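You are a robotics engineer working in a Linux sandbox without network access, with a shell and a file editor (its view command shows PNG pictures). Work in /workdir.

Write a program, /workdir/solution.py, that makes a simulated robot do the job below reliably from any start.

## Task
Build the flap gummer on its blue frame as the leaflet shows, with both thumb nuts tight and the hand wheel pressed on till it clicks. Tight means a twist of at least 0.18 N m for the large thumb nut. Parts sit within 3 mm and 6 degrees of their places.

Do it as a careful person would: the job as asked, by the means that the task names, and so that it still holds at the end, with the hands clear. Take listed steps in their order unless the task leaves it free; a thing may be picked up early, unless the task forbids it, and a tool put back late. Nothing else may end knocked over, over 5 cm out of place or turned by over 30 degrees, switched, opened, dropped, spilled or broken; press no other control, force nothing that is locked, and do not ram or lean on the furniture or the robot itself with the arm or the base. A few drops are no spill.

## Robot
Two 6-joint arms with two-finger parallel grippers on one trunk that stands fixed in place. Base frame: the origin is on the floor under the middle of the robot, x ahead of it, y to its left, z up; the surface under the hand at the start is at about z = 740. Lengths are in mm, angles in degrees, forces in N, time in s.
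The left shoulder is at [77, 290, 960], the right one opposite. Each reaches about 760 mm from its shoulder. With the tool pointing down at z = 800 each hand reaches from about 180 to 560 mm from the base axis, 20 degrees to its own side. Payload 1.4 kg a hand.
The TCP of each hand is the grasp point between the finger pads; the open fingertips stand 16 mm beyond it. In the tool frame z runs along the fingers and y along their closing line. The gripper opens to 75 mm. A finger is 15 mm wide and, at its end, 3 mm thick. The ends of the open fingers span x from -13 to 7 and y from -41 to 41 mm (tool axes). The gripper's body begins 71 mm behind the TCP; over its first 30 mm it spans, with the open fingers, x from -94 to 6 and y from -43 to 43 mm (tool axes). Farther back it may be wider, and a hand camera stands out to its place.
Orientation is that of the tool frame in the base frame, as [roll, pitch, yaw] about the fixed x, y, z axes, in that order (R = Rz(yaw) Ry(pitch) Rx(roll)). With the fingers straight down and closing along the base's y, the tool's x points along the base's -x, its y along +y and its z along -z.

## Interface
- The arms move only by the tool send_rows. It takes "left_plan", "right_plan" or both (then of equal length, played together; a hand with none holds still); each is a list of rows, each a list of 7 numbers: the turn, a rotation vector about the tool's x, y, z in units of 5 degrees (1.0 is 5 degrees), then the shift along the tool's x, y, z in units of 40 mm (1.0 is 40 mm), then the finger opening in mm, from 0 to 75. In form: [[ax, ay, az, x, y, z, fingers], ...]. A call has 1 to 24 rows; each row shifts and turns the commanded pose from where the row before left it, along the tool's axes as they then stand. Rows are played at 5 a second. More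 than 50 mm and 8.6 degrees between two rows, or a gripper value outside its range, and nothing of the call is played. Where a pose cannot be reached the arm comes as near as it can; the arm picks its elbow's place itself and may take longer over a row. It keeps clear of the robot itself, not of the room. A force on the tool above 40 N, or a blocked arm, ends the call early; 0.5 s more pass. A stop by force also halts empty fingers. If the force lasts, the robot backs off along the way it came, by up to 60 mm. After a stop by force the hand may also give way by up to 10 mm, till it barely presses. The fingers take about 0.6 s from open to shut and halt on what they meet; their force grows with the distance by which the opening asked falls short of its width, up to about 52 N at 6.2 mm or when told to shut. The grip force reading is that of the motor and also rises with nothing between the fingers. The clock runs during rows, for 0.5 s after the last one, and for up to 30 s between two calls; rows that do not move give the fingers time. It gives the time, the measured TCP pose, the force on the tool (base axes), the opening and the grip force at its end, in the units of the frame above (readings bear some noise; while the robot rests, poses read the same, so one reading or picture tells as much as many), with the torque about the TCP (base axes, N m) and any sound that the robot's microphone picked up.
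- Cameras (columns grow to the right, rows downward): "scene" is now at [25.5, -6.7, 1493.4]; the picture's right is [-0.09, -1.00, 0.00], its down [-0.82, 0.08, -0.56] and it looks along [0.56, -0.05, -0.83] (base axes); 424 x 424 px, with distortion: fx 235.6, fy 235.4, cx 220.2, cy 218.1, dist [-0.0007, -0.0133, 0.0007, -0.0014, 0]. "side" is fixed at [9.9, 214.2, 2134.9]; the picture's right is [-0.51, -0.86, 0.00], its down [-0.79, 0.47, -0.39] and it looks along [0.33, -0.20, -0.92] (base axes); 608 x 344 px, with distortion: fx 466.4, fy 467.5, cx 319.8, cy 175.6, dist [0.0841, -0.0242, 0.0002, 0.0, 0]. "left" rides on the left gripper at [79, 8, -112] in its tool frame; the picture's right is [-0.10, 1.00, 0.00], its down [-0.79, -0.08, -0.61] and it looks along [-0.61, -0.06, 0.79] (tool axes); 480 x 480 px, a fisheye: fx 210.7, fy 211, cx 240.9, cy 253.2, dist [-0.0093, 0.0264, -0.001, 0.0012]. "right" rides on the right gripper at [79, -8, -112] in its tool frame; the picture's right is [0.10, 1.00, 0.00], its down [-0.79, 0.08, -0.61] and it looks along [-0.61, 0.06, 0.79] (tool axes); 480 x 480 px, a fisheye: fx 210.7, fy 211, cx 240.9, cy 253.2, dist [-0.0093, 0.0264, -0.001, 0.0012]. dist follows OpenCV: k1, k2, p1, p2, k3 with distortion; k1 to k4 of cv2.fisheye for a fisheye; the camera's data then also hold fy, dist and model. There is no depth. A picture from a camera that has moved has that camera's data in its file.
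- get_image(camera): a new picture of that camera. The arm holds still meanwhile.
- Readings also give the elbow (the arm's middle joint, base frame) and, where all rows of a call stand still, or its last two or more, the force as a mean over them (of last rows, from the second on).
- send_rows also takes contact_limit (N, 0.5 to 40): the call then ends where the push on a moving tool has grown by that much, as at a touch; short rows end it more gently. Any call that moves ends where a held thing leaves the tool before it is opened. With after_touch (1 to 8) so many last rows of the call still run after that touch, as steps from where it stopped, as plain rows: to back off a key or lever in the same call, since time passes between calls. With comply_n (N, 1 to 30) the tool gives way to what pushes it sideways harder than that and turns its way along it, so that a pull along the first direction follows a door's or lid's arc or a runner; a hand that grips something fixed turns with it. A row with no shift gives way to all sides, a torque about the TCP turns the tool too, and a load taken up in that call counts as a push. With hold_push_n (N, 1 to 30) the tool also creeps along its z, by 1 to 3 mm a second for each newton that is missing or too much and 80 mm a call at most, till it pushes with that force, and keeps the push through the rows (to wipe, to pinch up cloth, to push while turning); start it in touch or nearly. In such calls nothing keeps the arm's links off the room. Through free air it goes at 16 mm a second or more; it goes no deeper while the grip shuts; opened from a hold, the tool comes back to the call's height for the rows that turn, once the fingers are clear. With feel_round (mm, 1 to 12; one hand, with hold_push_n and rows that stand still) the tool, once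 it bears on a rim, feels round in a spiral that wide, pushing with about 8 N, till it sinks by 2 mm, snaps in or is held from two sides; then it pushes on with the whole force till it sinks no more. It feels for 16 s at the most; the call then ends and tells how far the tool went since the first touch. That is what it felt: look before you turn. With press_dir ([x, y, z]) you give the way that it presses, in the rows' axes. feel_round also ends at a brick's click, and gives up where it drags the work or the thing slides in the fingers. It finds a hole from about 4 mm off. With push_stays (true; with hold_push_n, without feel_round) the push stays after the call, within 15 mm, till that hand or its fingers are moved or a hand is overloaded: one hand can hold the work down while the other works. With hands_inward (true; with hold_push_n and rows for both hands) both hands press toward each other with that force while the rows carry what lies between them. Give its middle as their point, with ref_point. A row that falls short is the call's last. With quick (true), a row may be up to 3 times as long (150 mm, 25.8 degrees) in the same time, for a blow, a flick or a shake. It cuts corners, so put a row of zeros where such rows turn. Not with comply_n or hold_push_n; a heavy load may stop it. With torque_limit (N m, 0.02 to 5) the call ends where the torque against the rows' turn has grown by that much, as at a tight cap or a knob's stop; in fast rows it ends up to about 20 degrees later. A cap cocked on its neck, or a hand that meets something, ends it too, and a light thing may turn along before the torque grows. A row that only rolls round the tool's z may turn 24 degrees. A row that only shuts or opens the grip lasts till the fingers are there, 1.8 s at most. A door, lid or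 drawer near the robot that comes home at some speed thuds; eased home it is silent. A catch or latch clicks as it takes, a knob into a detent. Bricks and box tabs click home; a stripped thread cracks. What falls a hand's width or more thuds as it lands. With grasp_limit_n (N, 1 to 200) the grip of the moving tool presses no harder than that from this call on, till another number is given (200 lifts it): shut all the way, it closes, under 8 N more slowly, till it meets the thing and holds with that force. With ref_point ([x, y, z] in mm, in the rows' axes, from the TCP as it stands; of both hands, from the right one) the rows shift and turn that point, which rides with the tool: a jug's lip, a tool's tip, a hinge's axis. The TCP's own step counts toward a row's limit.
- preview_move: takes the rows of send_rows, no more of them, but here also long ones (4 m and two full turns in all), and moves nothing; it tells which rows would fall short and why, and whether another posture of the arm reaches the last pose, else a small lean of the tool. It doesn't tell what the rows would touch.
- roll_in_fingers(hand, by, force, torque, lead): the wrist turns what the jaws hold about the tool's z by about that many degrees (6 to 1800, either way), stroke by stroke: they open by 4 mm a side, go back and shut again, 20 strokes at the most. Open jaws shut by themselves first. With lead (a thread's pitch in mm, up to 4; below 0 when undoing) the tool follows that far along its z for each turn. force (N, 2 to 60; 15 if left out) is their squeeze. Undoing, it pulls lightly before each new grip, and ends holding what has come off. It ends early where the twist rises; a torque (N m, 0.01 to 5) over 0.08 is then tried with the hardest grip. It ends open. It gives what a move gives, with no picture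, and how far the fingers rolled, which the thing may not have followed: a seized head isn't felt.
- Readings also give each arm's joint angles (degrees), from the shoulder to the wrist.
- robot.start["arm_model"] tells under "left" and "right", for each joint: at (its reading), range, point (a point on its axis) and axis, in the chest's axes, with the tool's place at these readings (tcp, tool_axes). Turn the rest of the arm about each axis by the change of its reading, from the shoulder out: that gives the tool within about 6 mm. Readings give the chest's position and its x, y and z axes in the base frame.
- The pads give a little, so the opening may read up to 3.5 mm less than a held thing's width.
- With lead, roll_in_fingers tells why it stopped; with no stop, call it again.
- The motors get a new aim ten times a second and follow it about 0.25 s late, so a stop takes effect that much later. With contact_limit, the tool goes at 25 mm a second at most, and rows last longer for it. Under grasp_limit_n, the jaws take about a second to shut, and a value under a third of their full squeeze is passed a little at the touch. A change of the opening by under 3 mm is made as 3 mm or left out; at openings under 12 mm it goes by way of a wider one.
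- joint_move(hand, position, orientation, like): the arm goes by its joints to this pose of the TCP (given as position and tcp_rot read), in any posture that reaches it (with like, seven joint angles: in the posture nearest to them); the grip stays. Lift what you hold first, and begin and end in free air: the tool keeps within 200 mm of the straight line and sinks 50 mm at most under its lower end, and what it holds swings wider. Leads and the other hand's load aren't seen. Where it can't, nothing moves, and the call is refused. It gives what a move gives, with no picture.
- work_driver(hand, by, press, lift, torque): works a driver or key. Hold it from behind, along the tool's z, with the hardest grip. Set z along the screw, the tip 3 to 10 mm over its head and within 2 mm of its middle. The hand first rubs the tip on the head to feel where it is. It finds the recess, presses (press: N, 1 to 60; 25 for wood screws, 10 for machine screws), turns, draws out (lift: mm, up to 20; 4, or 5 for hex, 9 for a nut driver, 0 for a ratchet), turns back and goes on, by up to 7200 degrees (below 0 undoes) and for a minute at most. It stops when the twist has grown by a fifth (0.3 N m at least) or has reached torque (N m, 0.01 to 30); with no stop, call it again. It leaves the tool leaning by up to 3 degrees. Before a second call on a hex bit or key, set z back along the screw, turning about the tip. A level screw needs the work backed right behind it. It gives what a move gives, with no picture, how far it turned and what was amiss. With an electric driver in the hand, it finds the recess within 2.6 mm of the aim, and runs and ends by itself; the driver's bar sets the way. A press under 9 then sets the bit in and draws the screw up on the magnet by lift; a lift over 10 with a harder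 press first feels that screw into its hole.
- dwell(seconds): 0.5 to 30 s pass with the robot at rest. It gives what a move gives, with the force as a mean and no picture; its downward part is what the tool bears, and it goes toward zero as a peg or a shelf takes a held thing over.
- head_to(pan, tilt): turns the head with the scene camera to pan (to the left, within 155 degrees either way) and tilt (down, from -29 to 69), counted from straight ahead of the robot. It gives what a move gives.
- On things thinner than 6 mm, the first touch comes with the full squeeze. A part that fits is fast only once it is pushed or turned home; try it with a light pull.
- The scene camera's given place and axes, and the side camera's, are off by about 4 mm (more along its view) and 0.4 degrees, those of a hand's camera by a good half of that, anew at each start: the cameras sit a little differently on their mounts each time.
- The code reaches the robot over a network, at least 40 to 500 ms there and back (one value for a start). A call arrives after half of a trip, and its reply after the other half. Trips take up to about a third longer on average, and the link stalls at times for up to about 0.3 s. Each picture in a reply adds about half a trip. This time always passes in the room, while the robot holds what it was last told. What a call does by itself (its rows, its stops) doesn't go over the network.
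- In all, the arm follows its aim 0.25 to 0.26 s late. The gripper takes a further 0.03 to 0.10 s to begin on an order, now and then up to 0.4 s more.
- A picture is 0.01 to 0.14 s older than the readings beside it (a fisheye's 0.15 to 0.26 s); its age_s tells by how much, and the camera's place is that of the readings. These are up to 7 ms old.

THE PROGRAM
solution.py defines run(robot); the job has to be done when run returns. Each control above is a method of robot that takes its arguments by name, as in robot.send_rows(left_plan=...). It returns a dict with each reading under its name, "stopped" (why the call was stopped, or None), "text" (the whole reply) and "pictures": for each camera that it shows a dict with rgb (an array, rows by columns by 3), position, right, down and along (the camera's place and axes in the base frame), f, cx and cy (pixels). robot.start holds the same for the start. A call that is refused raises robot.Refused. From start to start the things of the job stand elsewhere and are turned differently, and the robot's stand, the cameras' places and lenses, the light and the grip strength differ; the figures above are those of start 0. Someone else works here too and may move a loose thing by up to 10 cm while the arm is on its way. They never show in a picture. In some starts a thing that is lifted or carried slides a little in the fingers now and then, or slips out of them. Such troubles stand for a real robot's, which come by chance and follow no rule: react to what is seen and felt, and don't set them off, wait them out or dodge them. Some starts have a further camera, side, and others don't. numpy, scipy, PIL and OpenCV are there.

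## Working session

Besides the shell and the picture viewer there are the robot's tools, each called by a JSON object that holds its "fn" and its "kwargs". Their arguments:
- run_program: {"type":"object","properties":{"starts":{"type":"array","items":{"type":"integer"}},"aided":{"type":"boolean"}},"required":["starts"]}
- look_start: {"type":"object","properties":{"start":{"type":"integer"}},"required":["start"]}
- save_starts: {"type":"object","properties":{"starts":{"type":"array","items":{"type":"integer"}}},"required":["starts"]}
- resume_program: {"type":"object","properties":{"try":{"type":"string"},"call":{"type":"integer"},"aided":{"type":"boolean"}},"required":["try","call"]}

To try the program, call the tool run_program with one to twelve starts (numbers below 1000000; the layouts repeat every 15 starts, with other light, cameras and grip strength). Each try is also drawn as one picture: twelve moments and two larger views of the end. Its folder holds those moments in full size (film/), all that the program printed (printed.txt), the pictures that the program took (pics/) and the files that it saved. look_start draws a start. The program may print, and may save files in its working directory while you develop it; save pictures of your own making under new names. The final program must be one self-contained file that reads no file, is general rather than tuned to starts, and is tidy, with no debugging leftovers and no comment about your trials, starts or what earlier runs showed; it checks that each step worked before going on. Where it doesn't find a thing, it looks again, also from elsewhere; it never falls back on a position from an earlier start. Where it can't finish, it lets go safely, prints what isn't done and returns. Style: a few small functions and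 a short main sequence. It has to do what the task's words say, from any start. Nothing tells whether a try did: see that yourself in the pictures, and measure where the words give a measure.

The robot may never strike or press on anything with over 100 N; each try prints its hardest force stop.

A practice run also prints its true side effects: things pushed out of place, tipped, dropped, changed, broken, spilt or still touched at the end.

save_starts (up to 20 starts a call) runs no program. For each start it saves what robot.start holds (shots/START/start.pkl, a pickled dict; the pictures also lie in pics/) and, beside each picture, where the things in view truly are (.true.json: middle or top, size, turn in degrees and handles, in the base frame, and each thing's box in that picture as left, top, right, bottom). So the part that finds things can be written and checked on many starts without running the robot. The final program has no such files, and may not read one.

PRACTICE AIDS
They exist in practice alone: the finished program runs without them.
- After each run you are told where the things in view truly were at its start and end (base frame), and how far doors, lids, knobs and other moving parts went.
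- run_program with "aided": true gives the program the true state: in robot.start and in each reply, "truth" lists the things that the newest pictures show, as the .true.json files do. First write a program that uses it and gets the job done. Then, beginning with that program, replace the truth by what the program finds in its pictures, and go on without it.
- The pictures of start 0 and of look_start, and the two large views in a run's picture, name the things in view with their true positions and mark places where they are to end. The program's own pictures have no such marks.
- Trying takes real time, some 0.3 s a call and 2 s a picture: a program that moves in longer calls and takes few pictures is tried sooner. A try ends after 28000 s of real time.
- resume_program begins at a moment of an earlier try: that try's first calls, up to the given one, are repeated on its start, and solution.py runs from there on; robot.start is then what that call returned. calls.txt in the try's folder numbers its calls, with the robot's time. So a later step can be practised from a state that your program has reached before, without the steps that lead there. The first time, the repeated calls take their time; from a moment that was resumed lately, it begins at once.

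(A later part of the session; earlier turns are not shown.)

```bash
cd /workdir; cat src/f_planning.py src/g_handling.py
```

```text
# ---------------------------------------------------------------- planning

Grasp = collections.namedtuple("Grasp", "tool width length cost")
Leg = collections.namedtuple("Leg", "hand grasp opening source target")
PAD = shift(2, 0, -9)


def clearance(points, things):
    """How far each set of points keeps from the things and the robot's mount, which count as solid down to the bench."""
    gaps = np.full(points.shape[:-1], 25.0)
    for thing in [*things, Thing("mount", on_bench(0, 0, 0))]:
        shape, where, corners = thing.shape, thing.pose, thing.corners
        near = ((points > corners.min(0) - [25, 25, 200]) & (points < corners.max(0) + 25)).all(-1)
        if near.any():
            normals = shape.normals @ where[:3, :3].T
            offsets = shape.offsets + normals @ where[:3, 3] + 1e3 * (normals[:, 2] < -.3)
            outside = points[near].astype(np.float32) @ normals.T.astype(np.float32) - offsets.astype(np.float32)
            gaps[near] = np.minimum(gaps[near], np.maximum.reduceat(outside, shape.first, 1).min(1))
    return gaps.min(-1)


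@functools.lru_cache
def grasps(kind):
    """The ways to hold a part: the tool's pose in the part's axes, and how far from their pads the fingers still
    flank it. Those at 45 degrees also suit a fallen part."""
    found, tip, size = [], finger(1, 0)[0].corners, SHAPES[kind].high
    flips = (0, 180) if KINDS[kind].period == 360 else (0,)
    tilts = (*range(-50, 51, 10), -45, 45, 53, 56, 59, *([-135, 135] if kind == "block" else []))
    for axis, width, height, lowest, reach, across in KINDS[kind].grips:
        half = size[int(axis == "x")]
        for flip, tilt in itertools.product(flips, tilts):
            offs = {-reach: 5, reach: 5, 0: 0} | ({3 - half: 12} if tilt >= 50 and "roller" not in kind else {})
            for off, cost in offs.items():
                tool = pose(about("y", -tilt) @ DOWN, (off, across, height)) @ PAD
                x, _, z = carry(tool, tip).T
                beyond = max(0, (x * np.sign(tilt)).max() - half + .5) * np.sign(tilt) * (tilt % 90 == 45)
                raised = max(0, lowest - z.min()) if abs(tilt) < 90 else min(0, size[2] - .5 - z.max())
                tool = shift(-beyond, 0, raised) @ tool
                x, _, z = carry(tool, finger_points(0)).T
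                length = np.abs(x[z < size[2] + 2].clip(-half, half) - off).max()
                if length < half or not across:
                    tool = pose(about("z", flip + 90 * (axis == "x"))) @ tool
                    found.append(Grasp(tool, width, length, cost + across / 10))
    return found


def strain(hand, tools, rise):
    """How awkward it is for an arm to take these poses and to rise straight up from them."""
    tilts = np.degrees(np.arccos(-tools[..., 2, 2].clip(-1, 1)))
    costs, able = np.full(tilts.shape, np.inf), tilts < 62
    margins = np.minimum(hand.margin(tools[able]), hand.margin(shift(z=rise) @ tools[able]))
    stretch = np.maximum(-46 - hand.joints_for(tools[able])[..., 2], 0)
    costs[able] = np.where(margins > 1.5, 8 * np.exp(-np.abs(margins) / 8) + stretch / 2, np.inf)
    return costs + (tilts / 40) ** 2


def yielding(hand, tool, force):
    """How far the command has to lead the tool for it to exert a force, as a cost; too long a lead stops the arm."""
    joints = hand.joints_for(tool)
    led = joints + hand.give(joints, tool[:3, 3], force)
    lead = norm((hand.tool_at(led) - tool)[:3, 3])
    return lead / 15 if lead < 120 and (led > LOWEST).all() and (led < HIGHEST).all() else np.inf


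def crowding(hand, tool, gap, things, least):
    """How near the hand comes to the things and the bench at this pose, as a cost."""
    hull = hand.hull(hand.joints_for(tool), gap)
    heights = hull[:, 2] - BENCH
    room = min(clearance(hull, things), np.where(norm(hull - tool[:3, 3]) < 60, 10 * heights + 20, heights - 1).min())
    return 5 * np.exp(-room / 3) if room > least else np.inf


def unlucky(work, tools):
    """A cost for poses like those of earlier mishaps."""
    alikes = [(np.abs((tools - tool)[..., :2, :]) < [.3, .3, .3, 40]).all((-1, -2)) for tool in work.mishaps]
    return 4 * sum(alikes, np.zeros(tools.shape[:-2]))


class Station:
    """Places at which a part may rest, with what it costs to have each hand and grasp there. The fingers open by
    play on each side. A part that really lies askew to a place is turned into it as they shut."""

    def __init__(self, work, kind, places, things, rise=30, play=8, least=2, really=None):
        self.hands, self.grasps, self.things, self.least = work.hands, grasps(kind), things, least
        self.poses = np.reshape(places, (-1, 1, 4, 4)) @ symmetries(kind)
        self.tools = self.poses[:, :, None] @ np.array([grasp.tool for grasp in self.grasps])
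        widths, lengths = np.transpose([(grasp.width, grasp.length) for grasp in self.grasps])
        extra, pads = 0, self.tools @ inv(PAD)
        if really is not None:
            back = (really @ inv(places))[:, None, None]
            askew, off = np.arccos(back[..., 0, 0].clip(-1, 1)), norm((back @ pads - pads)[..., :2, 3])
            widths = widths / np.cos(askew) + 2 * lengths * np.tan(askew) + 2 * off
            extra = np.where((widths < 68) & (off < 8), 25 * askew + off, np.inf)
        self.openings = np.broadcast_to(np.minimum(widths + 2 * play, 75), self.tools.shape[:3])
        self.costs = np.array([strain(hand, self.tools, rise) for hand in self.hands]) + extra + unlucky(work, self.tools)
        self.checked = np.zeros(self.costs.shape, bool)

    def best(self):
        """The cost for each place and each pair of hand and grasp."""
        return np.hstack(self.costs.min(2))

    def check(self, place, pair):
        """Gives the part's best pose for this pair, the opening, and whether the cost already included the crowding."""
        side, grasp = divmod(pair, len(self.grasps))
        at = side, place, self.costs[side, place, :, grasp].argmin(), grasp
        known, self.checked[at] = self.checked[at], True
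        if not known:
            self.costs[at] += crowding(self.hands[side], self.tools[at[1:]], self.openings[at[1:]], self.things, self.least)
        return self.poses[at[1:3]], self.openings[at[1:]], known


def route(*stations):
    """The cheapest way of a part through these stations, as its cost and its legs."""
    hands, ways = stations[0].hands, stations[0].grasps
    price = np.tile([grasp.cost for grasp in ways], len(hands)) + 8
    for _ in range(800):
        totals, choices = np.zeros(1), []
        for here, there in zip(stations, stations[1:]):
            holding = totals[:, None] + here.best() + price
            arriving = holding.min(0) + there.best()
            totals = arriving.min(1)
            choices.insert(0, (here, there, holding.argmin(0), arriving.argmin(1)))
        if not np.isfinite(totals.min()):
            break
        place, legs, sure = totals.argmin(), [], True
        for here, there, origins, pairs in choices:
            pair, (side, grasp) = pairs[place], divmod(pairs[place], len(ways))
            (target, _, a), (source, opening, b) = there.check(place, pair), here.check(origins[pair], pair)
            place, sure = origins[pair], sure and a and b
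            legs.insert(0, Leg(hands[side], ways[grasp], opening, source, target))
        if sure:
            return totals.min(), legs
    return np.inf, []


def start_station(work, part):
    """Where a part lies, also as turned about its middle or, if it is long, about an end."""
    yaws = [] if "roller" in part.kind or not KINDS[part.kind].period else [-15, 15, -30, 30, -42, 42]
    pivots = carry(part.pose, [(x, 0, 0) for x in (0, -75, 75) if abs(x) < part.shape.high[0]])
    places = [pose(about("z", yaw), pivot) @ shift(*-pivot) @ part.pose for yaw in yaws for pivot in pivots]
    return Station(work, part.kind, np.array([part.pose, *places]), work.besides(part), really=part.pose)


def seat_station(work, kind, where, things):
    """A part's seat. It is best seen from above and in the usual grip; a nut needs room to turn, the wheel a firm push."""
    rise = max(KINDS[kind].gates, default=0) + 12 + BENCH - where[2, 3]
    station = Station(work, kind, where, things, max(rise, 25), 3, -2)
    if kind == "nut":
        arcs = np.cumprod([np.roll(station.costs < 9, i, 2) for i in range(14)], 0).sum(0) + .01
        station.costs += 20 / arcs + 200 / arcs.max((2, 3), keepdims=True) - 220 / 14
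    sight = station.tools[..., :3, :3] @ (inv(PAD) - work.hands[0].mount)[:3, 3]
    slant = norm(sight[..., :2]) / np.maximum(-sight[..., 2], 1)
    station.costs += 8 * np.clip(slant - .7, 0, 3) if kind in SMALL else 3 * np.clip(slant - 1.5, 0, 3) * (kind != "wheel")
    station.costs += [0 if grasp.width == KINDS[kind].grips[0].width else 10 if kind in SMALL else np.inf for grasp in station.grasps]
    for at in np.argwhere(np.isfinite(station.costs)) if kind == "wheel" else ():
        station.costs[tuple(at)] += yielding(work.hands[at[0]], station.tools[tuple(at[1:])], -28 * where[:3, 2])
    return station


def free_station(work, part, ways):
    """Free places on the bench at which a part may be set down in these stances."""
    bench, shape, places = work.bench, part.shape, []
    room = bench.room([*work.reserved, *(thing.corners for thing in work.besides(part))])
    reach = np.min([norm(bench.places - hand.shoulder[:2]) for hand in work.hands], 0)
    merit = np.where(room > 20 + shape.high[:2].min(), np.minimum(room - shape.radius, 45) - np.abs(reach - 390) / 6, -np.inf)
    while len(places) < 36 and merit.max() > -150:
        places.append(bench.places.reshape(-1, 2)[merit.argmax()])
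        merit[norm(bench.places - places[-1]) < 50] = -np.inf
    poses = [on_bench(*place, yaw) @ shift(z=-carry(way, shape.corners)[:, 2].min()) @ way
             for place in places for way in ways for yaw in range(0, KINDS[part.kind].period or 1, 30)]
    poses = [where for where in poses if bench.at(room, carry(where, shape.points[::5])).min() > 20]
    return Station(work, part.kind, poses or [on_bench(2000, 0, 0)], work.besides(part))


def plan(work, part, goal, direct=True):
    """The cost and the legs that take a part to its goal, straight or by way of free places."""
    source = start_station(work, part)
    routes = [route(source, goal) if direct else (np.inf, [])]
    if routes[0][0] > 21 and "roller" not in part.kind:
        upright = free_station(work, part, stances(part.kind)[:1])
        first = free_station(work, part, stances(part.kind)[1:3]) if part.pose[2, 2] < -.5 else upright
        routes += [route(source, first, goal)]
        routes += [route(source, first, upright, goal)] if routes[1][0] > 36 else []
    return min(routes, key=lambda item: item[0])


# ---------------------------------------------------------------- handling parts

class Work:
    """The robot's hands and what is known about the bench."""

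    def __init__(self, robot):
        self.hands, self.frame = [Hand(robot, "left"), Hand(robot, "right")], Thing("frame", on_bench(0, 0, 0))
        self.things, self.bench, self.tours = [self.frame], None, 0
        self.reserved, self.mishaps, self.lost, self.doubted = [], [], [], []

    @property
    def mounted(self):
        return [thing for thing in self.things if thing.on is self.frame]

    @property
    def loose(self):
        return [thing for thing in self.besides(self.frame) if thing.kind in KINDS and not thing.on]

    def besides(self, *things):
        return [thing for thing in self.things if thing not in things]

    def forget(self, *parts):
        """Strikes out parts whose places are in doubt; they will be sought there first."""
        self.things = self.besides(*parts)
        self.lost += [(part.kind, part.place) for part in parts]

    def trust(self, part):
        """Less than 1 where such a part was thought to lie before, and could not be taken."""
        return max(.5, .75 ** sum(kind == part.kind and norm(place - part.place) < 30 for kind, place in self.doubted))

    def in_frame(self, part):
        return (inv(self.frame.pose) @ part.pose)[:3, 3]


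def lifted(tool, height):
    return shift(z=height - tool[2, 3]) @ tool


def park(work, hand):
    joints = np.array([60 * hand.side, -25, 15, -10, 0, 0.0])
    if np.abs(hand.joints - joints).max() > 8:
        cross(work, hand, hand.tool_at(joints))


def travel(work, hand, goal):
    """Takes a hand up, over everything and down to a pose, once the other hand is out of the way."""
    park(work, work.hands[hand.side > 0])
    cross(work, hand, goal)


def cross(work, hand, goal):
    start, load = hand.pose, carry(hand.held.local, hand.held.shape.points[::9]) if hand.held else np.zeros((1, 3))
    for height in max(start[2, 3], goal[2, 3]) + np.arange(0, 260, 20):
        over = np.linspace(*(hand.nearest(lifted(tool, height)) for tool in (start, goal)), 24)
        points = np.hstack([hand.hull(over, max(hand.gap, hand.opening)), carry(hand.tool_at(over), load)])
        low, inner = points[points[..., 2] < BENCH + 150], hand.tool_at(over)[:, :2, 3]
        midway = (norm(low[:, :2] - inner[0]) > 130) & (norm(low[:, :2] - inner[-1]) > 130)
        if (clearance(points, work.besides(hand.held)).min() > 18 and points[..., 2].min() > BENCH + 50
                and not (work.bench and work.bench.at(work.bench.strange, low[midway]).any())):
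            break
    hand.glide([*hand.way(start, lifted(start, height)), *over, *hand.way(lifted(goal, height), goal)])
    hand.jump(hand.aim)


def track(work, view, thing, spread, reach=0, guess=None):
    """Fits a thing in a view near where it is thought to be."""
    kind, others = KINDS[thing.kind], work.besides(thing)
    guess, start = thing.pose if guess is None else guess, thing.pose
    spread = np.where(["roller" not in thing.kind, 1, kind.period, 1, 1, 1], spread, .01)
    try:
        if reach:
            guess = start = slide(view, thing.shape, guess, reach, others)[0]
        return refine(view, thing.shape, guess, spread, others, start=start)
    except Trouble:
        return Fit(view, guess, 0, None)


def see_frame(work, view, reach=0):
    frame = work.frame
    guess, fits = levelled("frame", frame.pose), []
    for wider, yaw in ((reach, 0), (10, 0), (25, 0), *[(25 + yaw, s * yaw) for yaw in (5, 11, 17) for s in BOTH]):
        fits.append(track(work, view, frame, [1, 1, 3, 5, 5, 4], wider, guess @ pose(about("z", yaw))))
        if fits[-1].share > .38:
            break
    fit = max(fits, key=lambda fit: fit.share)
    if fit.share < .27:
        raise Trouble("the frame is not where it was")
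    frame.put(fit.pose)


def see_held(work, view):
    """Measures how the held part lies in the fingers, which leave it free only along their pads. It is taken to have
    slipped only if that explains the picture much better. Of the wheel and of the small parts a picture tells neither
    the tilt nor the distance."""
    hand, part = view.hand, view.hand.held
    closing, start, fits = np.abs(part.local[1, :3]), part.local, []
    free = np.where([part.kind == "wheel", False, part.kind in SMALL], .04, 1)
    tilting = .2 if part.kind == "wiper" else .7 + .5 * free.min()
    spread = np.r_[np.where(closing > .7, tilting, .7), free * np.where(closing > .7, .4, [3, 3, 1.5])]
    slips = [(0, 0, 0), (0, -5, 0), (0, 5, 0), (0, 0, 5), *[(s * tilt, 0, 0) for tilt in (6, 12, 19) for s in BOTH]]
    for tilt, along, down in slips[:None if free.min() == 1 else 4]:
        slid = free * (along * np.cross(closing, UP) - down * UP)
        part.local = inv(PAD) @ pose(about("y", tilt)) @ PAD @ start @ shift(*slid)
        fits.append(track(work, view, part, spread, guess=None if fits else hand.pose @ part.anchor))
        if fits[0].share > .55:
            break
    fit, part.local = max(fits, key=lambda fit: fit.share * (1.3 if fit is fits[0] else 1)), start
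    if fit.share < .25:
        raise Trouble(f"the {part.kind} is not in the fingers as it was")
    part.put(fit.pose, hand, fit is not fits[0])


def see_lying(work, hand, part, reach):
    """Measures where a part lies, and which way round. Small and round parts are easily mistaken, so they have to
    show clearly, unless they have been found there again and again."""
    view, flips = hand.look(), (0, 180) if KINDS[part.kind].period == 360 and reach > 9 else (0,)
    spread = in_axes(part.pose, [1, 1, 6, reach / 2 + 1, reach / 2 + 1, 2.5])
    fit = max((track(work, view, part, spread, reach, pose(about("z", flip) @ part.pose[:3, :3], part.place)) for flip in flips),
              key=lambda fit: fit.share)
    wary = reach and part.kind in (*SMALL, "wheel") and work.trust(part) > .6
    if fit.share < (.48 if wary else .33 if norm((fit.pose - part.pose)[:2, 3]) < 25 else .45):
        raise Trouble(f"the {part.kind} is not where it was")
    part.put(fit.pose)


def along_sight(part, eye, rise):
    """Shifts a part till it lies that much higher, mostly along the line of sight, where a picture tells least."""
    ray = unit(part.place - eye)
    way = 25 * ray[2] * ray + UP
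    part.put(shift(*way * rise / way[2]) @ part.pose, part.on)


def widest(work, part, tool, least, most):
    """The widest opening between these two that keeps the fingers well off all but the part."""
    gaps, others = range(int(min(most, 75)), int(least), -4), work.besides(part)
    return next((gap for gap in gaps if clearance(carry(tool, finger_points(gap)), others) > 6), min(least, 75))


def shut_on(hand, part, width):
    hand.grip(0, KINDS[part.kind].squeeze)
    if abs(hand.gap - width + 1.5) > 4 or not hand.gripping:
        raise Trouble(f"the fingers did not get the {part.kind}")
    hand.held = part


def close_in(hand, part, goal):
    """Brings the open fingers around a part. Where they reach down to the bench, its level corrects the part's place."""
    def height(tool):
        return carry(tool, finger_points(round(hand.opening)))[:, 2].min() - part.corners[:, 2].min()

    bottom = carry(levelled(part.kind, part.pose), part.shape.corners)[:, 2].min()
    eye, touch = hand.eye, height(goal()) < 1.5 and bottom < BENCH + 2
    for _ in range(2):
        hand.move(shift(z=6 * touch) @ goal(), .3)
        hand.settle(goal(), goal()[:3, 3], np.array([2, 2, 2, 1.5, 1.5, 1.2]), touch, 3)
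        if touch:
            hand.dip(hand.pose[:3, 3], height(hand.pose) + 8)
            if height(hand.pose) > 9:
                raise Trouble(f"the fingers do not get down beside the {part.kind}")
            along_sight(part, eye, height(hand.pose) - 2.2)
        if not touch or norm((hand.pose - goal())[:3, 3]) < 4:
            return


def pick(work, part, leg):
    """Takes a part up, unless it turns out to lie so differently that a new plan is due."""
    hand, grasp, expected = leg.hand, leg.grasp, part.pose
    approach = inv(part.pose) @ leg.source @ grasp.tool

    def goal():
        return pose((levelled(part.kind, part.pose) @ approach)[:3, :3], (part.pose @ approach)[:3, 3])

    hand.opening = 75
    travel(work, hand, shift(z=75) @ goal())
    see_lying(work, hand, part, 20)
    off = difference(expected, part.pose)
    if norm(off[:3]) > 12 or norm(off[3:]) > 15 or hand.margin(goal()) < .5:
        part.put(levelled(part.kind, part.pose))
        return False
    hand.opening = widest(work, part, goal(), leg.opening, min(grasp.width + 36, grasp.width * 3.6))
    try:
        hand.move(shift(z=part.corners[:, 2].max() + 22 - goal()[2, 3]) @ goal(), .6)
        see_lying(work, hand, part, 0)
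    except Trouble:
        hand.move(shift(z=75) @ goal())
        see_lying(work, hand, part, 0)
    close_in(hand, part, goal)
    off = difference(hand.pose, goal()) * [0, 1, 0, 1, 0, 1]
    shut_on(hand, part, grasp.width)
    part.put(hand.pose @ nudge(off) @ inv(grasp.tool), hand)
    hand.move(shift(z=35) @ hand.pose, .6)
    return True


def reach_of(work, part):
    return min(norm((hand.shoulder - part.place)[:2]) for hand in work.hands)


def sliding_way(work, part, wish):
    """The direction in which to slide a part, and where to press it, from its middle: into free room, partly along
    its length, and mostly so if it is narrow enough to topple."""
    sizes, ways = np.ptp(part.shape.corners, axis=0), about("z", np.arange(0, 360, 5))[:, :, 0]
    axis = part.pose[:3, sizes.argmax()] * [1, 1, 0] * (sizes.max() > 50 and KINDS[part.kind].period > 0)
    room = work.bench.room([thing.corners for thing in work.besides(part)])
    free = sum(work.bench.at(room, carry(part.pose, part.shape.points) + far * ways[:, None]).min(1).clip(0, 12) for far in (25, 60))
    way = ways[(ways @ wish + np.abs(ways @ axis) * (3.5 if sizes[2] > sizes[:2].min() else 1) + free / 12).argmax()]
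    return way, axis * np.sign(axis @ way) * sizes.max() / 4


def draw_nearer(work, part):
    """Presses the shut fingertips on a part that cannot be gripped where it lies, or on the trough's floor, and
    slides it away."""
    hand = min(work.hands, key=lambda hand: norm(hand.shoulder - part.place))
    inward = unit((hand.shoulder - part.place) * [1, 1, 0])
    way, handle = sliding_way(work, part, inward * (1 if reach_of(work, part) > 600 else .2))
    swing = np.degrees(np.arctan2(-inward[1], -inward[0]))

    def tools(turns):
        spot = np.r_[(part.corners.mean(0) + handle)[:2], part.corners[:, 2].max() + 2]
        return pose(turns, spot - (part.kind == "trough") * (21 * UP + 8 * inward)) @ shift(z=-16)

    turns = np.array([about("z", swing) @ about("y", -tilt) @ about("z", spin) @ DOWN
                      for tilt in range(0, 62, 3) for spin in range(-110, 111, 10)])
    costs = strain(hand, tools(turns), 30) + 20 * turns[:, 2, 2]
    costs = [cost + crowding(hand, tool, 0, work.besides(part), 1) if np.isfinite(cost) else cost
             for cost, tool in zip(costs, tools(turns))]
    if not np.isfinite(min(costs)):
        raise Trouble(f"the {part.kind} is out of reach")
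    hand.opening, turned = 75, turns[np.argmin(costs)]
    travel(work, hand, shift(z=80) @ tools(turned))
    see_lying(work, hand, part, 20)
    hand.grip(0)
    lower(hand, shift(z=6) @ tools(turned))
    tip = (hand.pose @ shift(z=16))[:3, 3]
    hand.dip(tip, 14)
    part.put(part.pose, hand)
    hand.lead = hand.give(hand.joints, tip, 2 * way - 4 * UP)
    for stage in line(hand.pose, shift(*way * (40 if part.kind == "table" else 60)) @ hand.pose, 20):
        hand.move(stage, .15, False)
    part.put(levelled(part.kind, part.pose))
    release(hand)
    hand.grip(75)
    see_lying(work, hand, part, 30)


def holding(hand, where):
    """The tool's pose that brings the held part to where."""
    return where @ inv(hand.held.local)


def release(hand, away=50 * UP, opening=None):
    """Stops pushing, opens the fingers and takes them away."""
    hand.lead, hand.held = np.zeros(6), None
    hand.grip(hand.opening, hand.squeeze)
    hand.grip(opening or min(75, hand.gap + 20))
    hand.move(shift(*away) @ hand.pose, .5, False)


def let_go(work, hand, on=None, away=40 * UP):
    part = hand.held
    part.put(part.pose, on)
    release(hand, away, widest(work, part, hand.pose, hand.gap + 8, hand.gap + 22))


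def lower(hand, goal, free=True):
    """Goes to a pose in short stages, each of which makes up for the error of the one before."""
    for stage in line(hand.pose, goal, 24):
        hand.move(stage, .3, free)


def set_down(work, hand, where, anyhow=False):
    """Sets the held part on the bench, unless it meets something well above it."""
    part = hand.held
    travel(work, hand, holding(hand, shift(z=30) @ where))
    with contextlib.suppress(Trouble):
        see_held(work, hand.look())
    lower(hand, holding(hand, shift(z=8) @ where))
    hand.move(holding(hand, shift(z=-7) @ where), .2, False)
    if part.place[2] > where[2, 3] + 14 and not anyhow:
        work.bench.bare = work.bench.bare > work.bench.covered([part.corners], 30)
        raise Trouble(f"something is in the way of the {part.kind}")
    let_go(work, hand)
    part.put(levelled(part.kind, part.pose))


def line_up(work, hand, where, dip):
    """Brings the held part to a pose in the frame's axes, by what the camera sees of both."""
    turns = min(1.5, 45 / hand.held.shape.radius)
    for _ in range(2):
        view, before = hand.look(), hand.joints
        see_held(work, view)
        see_frame(work, view)
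        goal = work.frame.pose @ where
        hand.settle(holding(hand, goal), goal[:3, 3], np.array([1.2, 1.2, turns, .6, .6, .6]), dip)
        if np.abs(hand.joints - before).max() < .7:
            break


def enter(work, hand, seat, gate, depth=5):
    """Lines the held part up over the mouth of a fit and lowers it in. If it catches, the likeliest place that is
    left is tried; the camera errs most along its line of sight. A catch turns the wiper in the fingers."""
    part, mouth, missed = hand.held, shift(z=gate - seat[2, 3]) @ seat, []
    offs = np.mgrid[-4:4.1:.25, -4:4.1:.25, 0:1].reshape(3, -1).T
    for _ in range(12 if part.kind in SMALL else 2 if part.kind == "wiper" else 4):
        lower(hand, holding(hand, work.frame.pose @ shift(z=8) @ mouth))
        sight = unit((part.place - hand.eye) @ work.frame.pose[:3, :3] * [1, 1, 0])
        odds = (1 + (offs @ sight / 2) ** 2 + (offs @ np.cross(UP, sight) / 1.3) ** 2) ** -1.5
        for miss in missed:
            odds *= 1 - .8 * np.exp(-(norm(offs - miss) / 1.5) ** 2)
        line_up(work, hand, shift(*offs[odds.argmax()]) @ mouth, True)
        hand.dip(part.place, work.in_frame(part)[2] - gate + 13)
        high = work.in_frame(part)[2] - gate
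        if high < max(-depth, seat[2, 3] + 2.5 - gate):
            return
        if part.kind in SMALL and 2 - depth < high < 6.5:
            along_sight(part, hand.eye, -high)
        missed.append((work.in_frame(part) - mouth[:3, 3]) * [1, 1, 0])
    raise Trouble(f"the {part.kind} does not go in")


def arrive(work, hand, where):
    """Brings the held part to a pose in the frame's axes, from afar."""
    travel(work, hand, holding(hand, work.frame.pose @ where))
    view = hand.look()
    see_held(work, view)
    see_frame(work, view, 12)


def sink(work, hand, seat):
    """Lowers the held part along its guides. One that jams is held loosely, so that it can right itself."""
    part, level, kind = hand.held, seat[2, 3], KINDS[hand.held.kind]
    for squeeze in (kind.squeeze, 7 + 3 * kind.weight):
        hand.squeeze = squeeze
        lower(hand, holding(hand, work.frame.pose @ shift(z=-5) @ seat), False)
        if work.in_frame(part)[2] < level + 2.5:
            return True
    if work.in_frame(part)[2] > level + max(5, .6 * (kind.gates[-1] - level)):
        hand.squeeze = kind.squeeze
        raise Trouble(f"the {part.kind} sticks on its way down")
    return False


def see_mounted(work, view, part, seat, heights):
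    """Looks for a part at these heights over its seat. Gives by how much it is turned and shifted, if it shows."""
    see_frame(work, view)
    fits, tilts = [], np.where([KINDS[part.kind].period == 0, part.kind in SMALL], .3, 2)
    for height in heights:
        part.put(work.frame.pose @ shift(z=height) @ seat, work.frame)
        fits.append(track(work, view, part, [*tilts, 2, 1.2, 1.2, 2]))
    fit = max(fits, key=lambda fit: fit.share + .1 * (fit is fits[0]))
    part.put(work.frame.pose @ seat, work.frame)
    return np.r_[difference(part.pose, fit.pose)[:3], (fit.pose - part.pose)[:3, 3]] if fit.share > .22 else None


def mount(work, hand, seat):
    """Lowers the held part to its seat and lets go of it; if it does not sit well, takes it again and starts over."""
    part, frame, width = hand.held, work.frame, hand.gap + 1
    gates, level = KINDS[part.kind].gates, seat[2, 3]
    arrive(work, hand, shift(z=gates[0] + 30 - level) @ seat)
    for last in (False, False, False, True):
        local, sunk = part.local, False
        try:
            for gate in gates:
                enter(work, hand, seat, gate)
            local, sunk = part.local, sink(work, hand, seat)
        except Trouble:
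            if hand.gripping:
                raise
        let_go(work, hand, frame, (gates[0] + 15 - level) * UP)
        off = see_mounted(work, hand.look(), part, seat, (0, 6, 12, 20, 30))
        if off is None and not sunk:
            break
        if off is None or norm(off[:3]) < 4 and norm(off[3:]) < 5.5 or sunk and last:
            return
        lower(hand, frame.pose @ shift(z=max(0, off[5])) @ seat @ inv(local))
        shut_on(hand, part, width)
        part.put(hand.pose @ local, hand)
    raise Trouble(f"the {part.kind} does not sit at its place")
```

```bash
cd /workdir; cat src/j_fasten.py src/k_main.py src/c_vision.py
```

```text
# ---------------------------------------------------------------- thumb nuts and hand wheel

# The twist, in N m, that counts as tight: well over what is asked, since the joints' friction is in the reading.
TIGHT = .36


def sweep(hand, axis, tool):
    """The tool's poses in a clockwise turn about the z axis of a pose, as far as the arm follows."""
    tools = axis @ pose(about("z", -np.arange(0, 240, 5))) @ inv(axis) @ tool
    return tools[:max(2, np.argmin(np.r_[strain(hand, tools, 5) < 9, False]))]


def longest_sweep(hand, axis):
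    """The longest turn with the fingers around a nut; a slight tilt keeps the wrist over the stud."""
    sweeps = [(sweep(hand, axis, axis @ pose(about("z", yaw) @ about("y", -tilt) @ DOWN, 6 * UP) @ PAD), tilt)
              for yaw in range(0, 360, 5) for tilt in (0, 6, 12, 20, 30)]
    return max(sweeps, key=lambda item: len(item[0]) - abs(item[1] - 12) / 4)[0]


def twist(hand, tools):
    """Turns what the fingers hold, pressing lightly. Gives the torque at the end."""
    hand.lead = hand.give(hand.joints, tools[0, :3, 3], -4 * UP)
    hand.glide(hand.joints_for(tools[1:]), 1.25, False)
    hand.lead = np.zeros(6)
    return hand.reply[hand.name + "_wrist_torque"][2]


def tighten(hand, tools):
    """Turns the nut with a firm grip, a little at a time, till it is tight or the stroke ends."""
    hand.grip(0)
    return any(twist(hand, tools[first:first + 13]) > TIGHT for first in range(0, len(tools) - 1, 12))


def screw_on(work, hand, seat):
    """Sets the held nut on its stud and turns it, stroke by stroke, till it is tight."""
    nut, frame, gate = hand.held, work.frame, KINDS["nut"].gates[0]
    arrive(work, hand, shift(z=gate + 30 - seat[2, 3]) @ seat)
    with contextlib.suppress(Trouble):
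        enter(work, hand, seat, gate, 2.4)
        twist(hand, sweep(hand, pose(place=nut.place), hand.pose))
    if hand.gripping and work.in_frame(nut)[2] > gate - 1.4:
        raise Trouble("the nut does not go on its stud")
    let_go(work, hand, frame, 30 * UP)
    stroke, height = inv(frame.pose) @ longest_sweep(hand, frame.pose @ seat), 6.5
    travel(work, hand, shift(z=35) @ frame.pose @ stroke[0])
    see_frame(work, hand.look(), 10)
    hand.opening = 45
    lower(hand, frame.pose @ stroke[0])
    for _ in range(1400 // len(stroke)):
        off = see_mounted(work, hand.look(), nut, seat, (height, 0, 3, 7))
        if off is None:
            raise Trouble("the nut is not on its stud")
        height, tools = off[5], frame.pose @ stroke
        hand.settle(tools[0], nut.place, np.array([2, 2, 4, 1.2, 1.2, 2]), tries=2)
        if height > 3:
            hand.grip(0, 20)
            twist(hand, tools)
        elif tighten(hand, tools):
            return release(hand)
        hand.grip(45)
        hand.glide(hand.joints_for(tools[norm(hand.joints_for(tools) - hand.joints).argmin()::-1]), 1.25)
        hand.jump(hand.aim)
    raise Unfinished("the nut does not get tight")


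def push_home(hand, goal, way):
    """Pushes what the fingers hold along a direction, harder and harder, till it snaps in."""
    start, hand.heard = pose(goal[:3, :3], hand.pose[:3, 3]), ""
    for force in range(4, 33, 4):
        hand.lead = hand.give(hand.joints, hand.held.place, force * way)
        hand.move(shift(*way * ((hand.pose - start)[:3, 3] @ way + 2)) @ start, .1, False)
        if "snap" in hand.heard or "click" in hand.heard:
            return True
    return False


def feel_height(work, hand, seat):
    """Lets the held wheel's hub down on the shaft's end, which tells how high it truly is."""
    wheel, resting = hand.held, shift(6, 0, 12.2) @ seat
    lower(hand, holding(hand, work.frame.pose @ shift(z=15) @ resting))
    line_up(work, hand, resting, True)
    for _ in range(4):
        before = wheel.place[2]
        hand.dip(wheel.place, 10)
        if before - wheel.place[2] < 4.5:
            return along_sight(wheel, hand.eye, resting[2, 3] - work.in_frame(wheel)[2])
    raise Trouble("the wheel's hub does not meet the shaft")


def thread(work, hand, seat):
    """Rubs the held wheel's hub up and down the shaft's end; tells whether it slid over it."""
    wheel, frame = hand.held, work.frame
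    for out, rise in ((19, 18), (18, 0)):
        lower(hand, holding(hand, frame.pose @ shift(out, 0, rise) @ seat))
    hand.settle(holding(hand, frame.pose @ shift(17) @ seat), wheel.place, np.array([1.5, 1.5, 1.5, .6, .6, .6]))
    for rise in (0, 0, 5, -5, 8, -8, 0):
        hand.lead = hand.give(hand.joints, wheel.place, -3 * frame.pose[:3, 0])
        out = work.in_frame(wheel)[0] - seat[0, 3]
        hand.move(holding(hand, frame.pose @ shift(min(out - 2, 13), 0, rise) @ seat), .06, False)
        if (off := work.in_frame(wheel) - seat[:3, 3])[0] < 9:
            return norm(off[1:]) < 5
    return False


def press_on(work, hand, seat):
    """Slides the held hand wheel on to the roller's shaft and presses till it clicks."""
    frame = work.frame
    arrive(work, hand, shift(25, 0, 35) @ seat)
    for attempt, aside in enumerate((0, -2, 2, 0, -3.5, 3.5, -1, 1, -5, 5)):
        with contextlib.suppress(Trouble):
            if attempt % 3 == 0:
                feel_height(work, hand, seat)
            if thread(work, hand, shift(y=aside) @ seat) and push_home(hand, holding(hand, frame.pose @ seat), -frame.pose[:3, 0]):
                return let_go(work, hand, frame, frame.pose[:3, :3] @ [30, 0, 30])
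        if not hand.gripping:
            break
        hand.lead = np.zeros(6)
        for rise in (work.in_frame(hand.held)[2] - seat[2, 3], 30):
            lower(hand, holding(hand, frame.pose @ shift(22, 0, rise) @ seat), False)
    raise Trouble("the hand wheel does not click")


# ---------------------------------------------------------------- the job

TRIES = 14


def recover(work, part, trouble, leg=None):
    """After a mishap: puts a part that is still held back where it came from, or else looks for it."""
    print(f"Trying again, since {trouble}.")
    hand, place = min(work.hands, key=lambda hand: hand.pose[2, 3]), part.place
    hand.lead = np.zeros(6)
    work.mishaps.append(hand.pose)
    if hand.held and hand.gripping:
        with contextlib.suppress(Trouble):
            hand.move(shift(z=max(0, BENCH + 150 - part.corners[:, 2].min())) @ hand.pose, .5, False)
            return set_down(work, hand, leg.source, True)
    work.forget(part)
    work.doubted.append((part.kind, place))
    release(hand)
    search(work, part.kind, place)


def take_along(work, part, legs):
    """Takes a part along the first of its legs, to a free place or to its seat; tells whether it got there."""
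    leg = legs[0]
    seat = inv(work.frame.pose) @ leg.target
    try:
        if not pick(work, part, leg):
            return False
        if len(legs) > 1:
            set_down(work, leg.hand, leg.target)
        else:
            {"nut": screw_on, "wheel": press_on}.get(part.kind, mount)(work, leg.hand, seat)
        return True
    except (Trouble, leg.hand.robot.Refused) as trouble:
        recover(work, part, trouble, leg)
        return False


def set_aside(work, part, site):
    """Moves a part to a free place from which it is easily mounted once the frame stands at this site."""
    for _ in range(3):
        legs = plan(work, part, seat_station(work, part.kind, site @ dict(STEPS)[part.kind], []), False)[1]
        if not legs or take_along(work, part, legs) or part not in work.things:
            return


def advance(work, kind, seat, attempt):
    """Brings the handiest part of a kind one move nearer to its seat; tells whether it is mounted."""
    plans = [(*plan(work, part, seat_station(work, kind, work.frame.pose @ seat, work.besides(part))), part)
             for part in work.loose if part.kind == kind]
    if not plans:
        return take_stock(work, kind)
    _, legs, part = min(plans, key=lambda item: item[0])
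    fussy = reach_of(work, part) > 600 and kind in ("cap", "nut", "trough") and attempt < 3
    if "roller" not in kind and route(*[start_station(work, part)] * 2)[0] > (30 if fussy else 70):
        try:
            return draw_nearer(work, part)
        except Trouble as trouble:
            return recover(work, part, trouble)
    if not legs:
        clear_way(work, [work.frame.pose])
        return take_stock(work, kind)
    return take_along(work, part, legs) and len(legs) == 1


def deliver(work, kind, seat):
    for attempt in range(TRIES):
        with contextlib.suppress(Trouble):
            if advance(work, kind, seat, attempt):
                return
    raise Unfinished(f"the {kind} could not be fitted")


def withdraw(work, hand):
    """Opens a hand and takes it out of the way."""
    with contextlib.suppress(Trouble):
        if hand.opening == 0:
            release(hand)
        hand.opening = 75
        park(work, hand)


def run(robot):
    work, steps = Work(robot), list(STEPS)
    try:
        take_stock(work, "brass roller")
        bring_frame(work)
        while steps:
            deliver(work, *steps[0])
            del steps[0]
    except (Trouble, Unfinished, robot.Refused) as reason:
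        print(f"Stopping, since {reason}. Not fitted: {', '.join(kind for kind, _ in steps)}.")
    for hand in sorted(work.hands, key=lambda hand: hand.pose[2, 3]):
        withdraw(work, hand)

# ---------------------------------------------------------------- seeing

def tint(rgb):
    red, green, blue = np.moveaxis(rgb, -1, 0)
    light = (red + green + blue) / 3 + .2
    return np.stack([(red - blue) / light, (green - (red + blue) / 2) / light, np.log(np.maximum(light, .1) / 1.2)], -1)


def cast(scene, rays):
    """Depth, colour and normal at which rays from the camera meet the scene: (shape, pose in the camera) pairs."""
    normals = np.vstack([shape.normals @ where[:3, :3].T for shape, where in scene]).astype(np.float32)
    offsets = np.concatenate([shape.offsets + shape.normals @ where[:3, :3].T @ where[:3, 3] for shape, where in scene])
    solids = [solid for shape, _ in scene for solid in shape.solids]
    first = np.cumsum([0] + [len(solid.offsets) for solid in solids[:-1]])
    slope = rays.astype(np.float32) @ normals.T + np.float32(1e-9)
    reach, far = (offsets - .03).astype(np.float32) / slope, np.float32(1e9)
    enter = np.where(slope < 0, reach, -far)
    near = np.maximum.reduceat(enter, first, 1)
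    near[(near > np.minimum.reduceat(np.where(slope < 0, far, reach), first, 1)) | (near < 0)] = far
    depth, colours = near.min(1), np.array([solid.colour for solid in solids])
    return depth, np.where(depth < far, colours[near.argmin(1)], 0), normals[(enter == depth[:, None]).argmax(1)]


class View:
    """A picture of a hand's fisheye camera, balanced on the grey gripper so that the bench is about 1, 1, 1."""

    def __init__(self, picture, hand):
        self.hand, self.joints = hand, hand.joints
        self.focal, self.centre = np.float32([(picture["f"], picture["fy"]), (picture["cx"], picture["cy"])])
        self.bend = np.float32([*picture["dist"][::-1], 1])
        self.gripper = Shape(*finger(-1, hand.gap, 1.2), *finger(1, hand.gap, 1.2), *PALM, step=50)
        grey = picture["rgb"][400:450, 215:265].mean((0, 1)) + 1
        self.white = 100 * grey / grey.mean() * [1.025, 1.01, .965]
        self.raw = picture["rgb"]

    @property
    @functools.lru_cache(5)
    def rgb(self):
        return np.float32(self.raw / self.white)

    @property
    def pose(self):
        return self.hand.tool_at(self.joints) @ self.hand.mount

    def project(self, points):
        """Pixels of points in the camera's axes."""
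        off = norm(points[..., :2])[..., None] + 1e-9
        angle = np.arctan2(off, points[..., 2:])
        return points[..., :2] / off * angle * np.polyval(self.bend, angle ** 2) * self.focal + self.centre

    def rays(self, pixels):
        flat = (pixels - self.centre) / self.focal
        angle = off = norm(flat)[..., None] + 1e-9
        for _ in range(8):
            angle = off / np.polyval(self.bend, angle ** 2)
        return np.concatenate([flat / off * np.sin(angle), np.cos(angle)], -1)

    def inside(self, pixels):
        return ((pixels > 3) & (pixels < len(self.raw) - 4)).all(-1) & (norm(pixels - self.centre) < 235)

    def hidden(self, pixels):
        """Whether the gripper covers these pixels."""
        mask = np.zeros(self.raw.shape[:2], np.uint8)
        for solid in self.gripper.solids:
            for face in solid.faces:
                cv2.fillConvexPoly(mask, self.project(carry(inv(self.hand.mount), face)).round().astype(np.int32), 1)
        return cv2.remap(cv2.dilate(mask, np.ones((11, 11))), pixels.astype(np.float32), None, cv2.INTER_NEAREST) > 0

    def sample(self, pixels, smooth=cv2.INTER_LINEAR):
        return cv2.remap(self.rgb, pixels.astype(np.float32), None, smooth)

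    def scene(self, shape, where, others):
        """The shape, the gripper and such other things as lie in line with the shape, in the camera's axes."""
        if others is None:
            return [(shape, inv(self.pose) @ where)]
        back = inv(self.pose)
        scene = [(s, back @ p) for s, p in [(shape, where), *[(o.shape, o.pose) for o in others]]]
        middles = np.array([carry(p, s.middle)[0] for s, p in scene])
        sizes = np.arcsin(np.minimum([s.radius for s, _ in scene] / norm(middles), 1))
        near = np.arccos(np.clip(unit(middles) @ unit(middles[0]), -1, 1)) < sizes + sizes[0]
        return [*itertools.compress(scene, near), (self.gripper, inv(self.hand.mount))]


class Edges:
    """The edges of a shape that should show in a view, and the steps of colour that are due across them."""

    def __init__(self, view, shape, where, others, most=800):
        scene = view.scene(shape, where, others)
        self.view, self.pose = view, scene[0][1]
        points, tangents, bevels = shape.outline(inv(self.pose)[:3, 3])
        seen = carry(self.pose, points)
        keep = np.flatnonzero(view.inside(view.project(seen)))
        keep = keep[np.linspace(0, len(keep) - 1, min(len(keep), most)).astype(int)]
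        keep = keep[cast(scene, unit(seen[keep]))[0] > norm(seen[keep]) - 1 - 4 * bevels[keep]]
        if len(keep) < 8:
            raise Trouble("the thing is out of sight")
        pixels = view.project(seen[keep])
        across = unit(view.project(seen[keep] + .1 * tangents[keep] @ self.pose[:3, :3].T) - pixels) @ [[0, 1], [-1, 0]]
        gap = (.9 + 95 * bevels[keep] / norm(seen[keep]))[:, None] * across
        (_, a, facing_a), (_, b, facing_b) = (cast(scene, view.rays(pixels + s * gap)) for s in BOTH)
        real = ((a != b) | ((facing_a * facing_b).sum(1) < .8)) & (a + b > 0) & (a != FINGER) & (b != FINGER)
        if real.sum() < 8:
            raise Trouble("the thing is hidden")
        self.points, self.pixels, self.across = points[keep[real]], pixels[real], across[real]
        step = np.nan_to_num(TINTS[b[real]] - TINTS[a[real]])
        hue = norm(step[:, :2])[:, None]
        self.due = np.where(hue > .3, step * [1, 1, 0] / (.4 * hue ** 2 + 1e-6), np.sign(step) * [0, 0, 6.5])
        self.worth = np.where(self.due.any(1), 1, .5)
        sorts = 64 * np.maximum(a, b)[real] + 4 * np.minimum(a, b)[real] + np.abs(tangents[keep[real]]).argmax(1)
        self.rarity = (np.bincount(sorts)[sorts] + 6.0) ** -.6

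    def share(self, weights):
        """How much of the edges these weights stand for; each sort of edge has a say, however short it is."""
        return self.rarity @ weights / (self.rarity @ self.worth + .5)

    def contrast(self, before, after):
        agree = np.clip(np.einsum("ijk,ik->ij", tint(after) - tint(before), self.due), 0, 1)
        step = norm(after - before) / (np.einsum("ijk->ij", after + before) / 3 + .6)
        return np.where(self.worth[:, None] < 1, .5, agree) * step ** 2 / (step ** 2 + .12 ** 2)

    def search(self, reach):
        """Lists the steps in the picture along each edge's normal, with their weights."""
        offsets = np.arange(-reach - 1.5, reach + 1.6, .5)
        lines = self.pixels[:, None] + offsets[:, None] * self.across[:, None]
        along = (self.across @ [[0, 1], [-1, 0]])[:, None]
        colours = sum(self.view.sample(lines + s * along, cv2.INTER_CUBIC) for s in (-.8, 0, .8)) / 3
        steps = norm(colours[:, 2:] - colours[:, :-2])
        a, b, c = steps[:, 1:-3], steps[:, 2:-2], steps[:, 3:-1]
        peak = (b > a) & (b >= c)
        self.offsets = offsets[3:-3] + peak * .25 * (a - c) / np.minimum(a - 2 * b + c, -1e-6)
        self.weights = peak * self.contrast(colours[:, :-6], colours[:, 6:])

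    def match(self, moved, blur):
        weights = self.weights * np.exp(-(self.offsets - moved[:, None]) ** 2 / (2 * blur ** 2))
        best = np.arange(len(moved)), weights.argmax(1)
        return self.offsets[best] - moved, weights[best]

    def slopes(self):
        """How far each edge moves in the picture when the shape turns or shifts in its own axes."""
        seen = carry(self.pose, self.points)
        slope = np.stack([((self.view.project(seen + .01 * axis) - self.pixels) * self.across).sum(1) * 100
                          for axis in self.pose[:3, :3].T], 1)
        return np.hstack([np.radians(np.cross(self.points, slope)), slope])

    def best_slide(self, reach):
        """The pixel of the edges' middle before and after the slide that lays them best on the picture, and a score."""
        stride = 1 + reach // 12
        slides = np.mgrid[-reach:reach + 1:stride, -reach:reach + 1:stride].reshape(2, -1).T
        sides = (self.view.sample((self.pixels + s * (.5 + .7 * stride) * self.across)[:, None] + slides) for s in BOTH)
        scores = self.share(self.contrast(*sides))
        return self.pixels.mean(0) + [(0, 0), slides[scores.argmax()]], scores.max()


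def slide(view, shape, guess, reach, others=()):
    """Moves the shape level by up to about reach, to where its edges agree best with the picture."""
    edges = Edges(view, shape, guess, others, 250)
    middle = carry(guess, edges.points.mean(0))[0] - view.pose[:3, 3]
    pixels, score = edges.best_slide(int(reach * view.focal[0] / norm(middle)) + 1)
    old, new = (ray * middle[2] / min(ray[2], -.1) for ray in view.rays(pixels) @ view.pose[:3, :3].T)
    return shift(*(new - old)[:2]) @ guess, score


class Fit:
    """A shape's pose as seen in a view, the share of its edges that were found, and how certain the pose is."""

    def __init__(self, view, where, share, certainty):
        self.view, self.in_camera, self.share, self.certainty = view, inv(view.pose) @ where, share, certainty

    @property
    def pose(self):
        return self.view.pose @ self.in_camera


def refine(view, shape, guess, spread, others=(), blurs=(3, 1.5, .8), start=None):
    """Lays the shape's edges on the picture. spread: how far off the guess may be, as turns and shifts in the
    shape's axes."""
    where, trust = guess if start is None else start, np.diag(1 / np.square(spread, dtype=float))
    for blur in blurs:
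        edges = Edges(view, shape, where, others)
        edges.search(int(2 * blur + 1.5))
        slopes, strayed, change = edges.slopes(), difference(guess, where), np.zeros(6)
        for narrowing in (1, 1, .8, .8, .6, .6, .6):
            errors, weights = edges.match(slopes @ change, blur * narrowing)
            pull = slopes.T * weights * min(4, 400 / len(weights))
            change += np.linalg.solve(pull @ slopes + trust, pull @ errors - trust @ (change + strayed))
        where = where @ nudge(change)
    return Fit(view, where, edges.share(edges.match(slopes @ change, 1)[1]), pull @ slopes)
```

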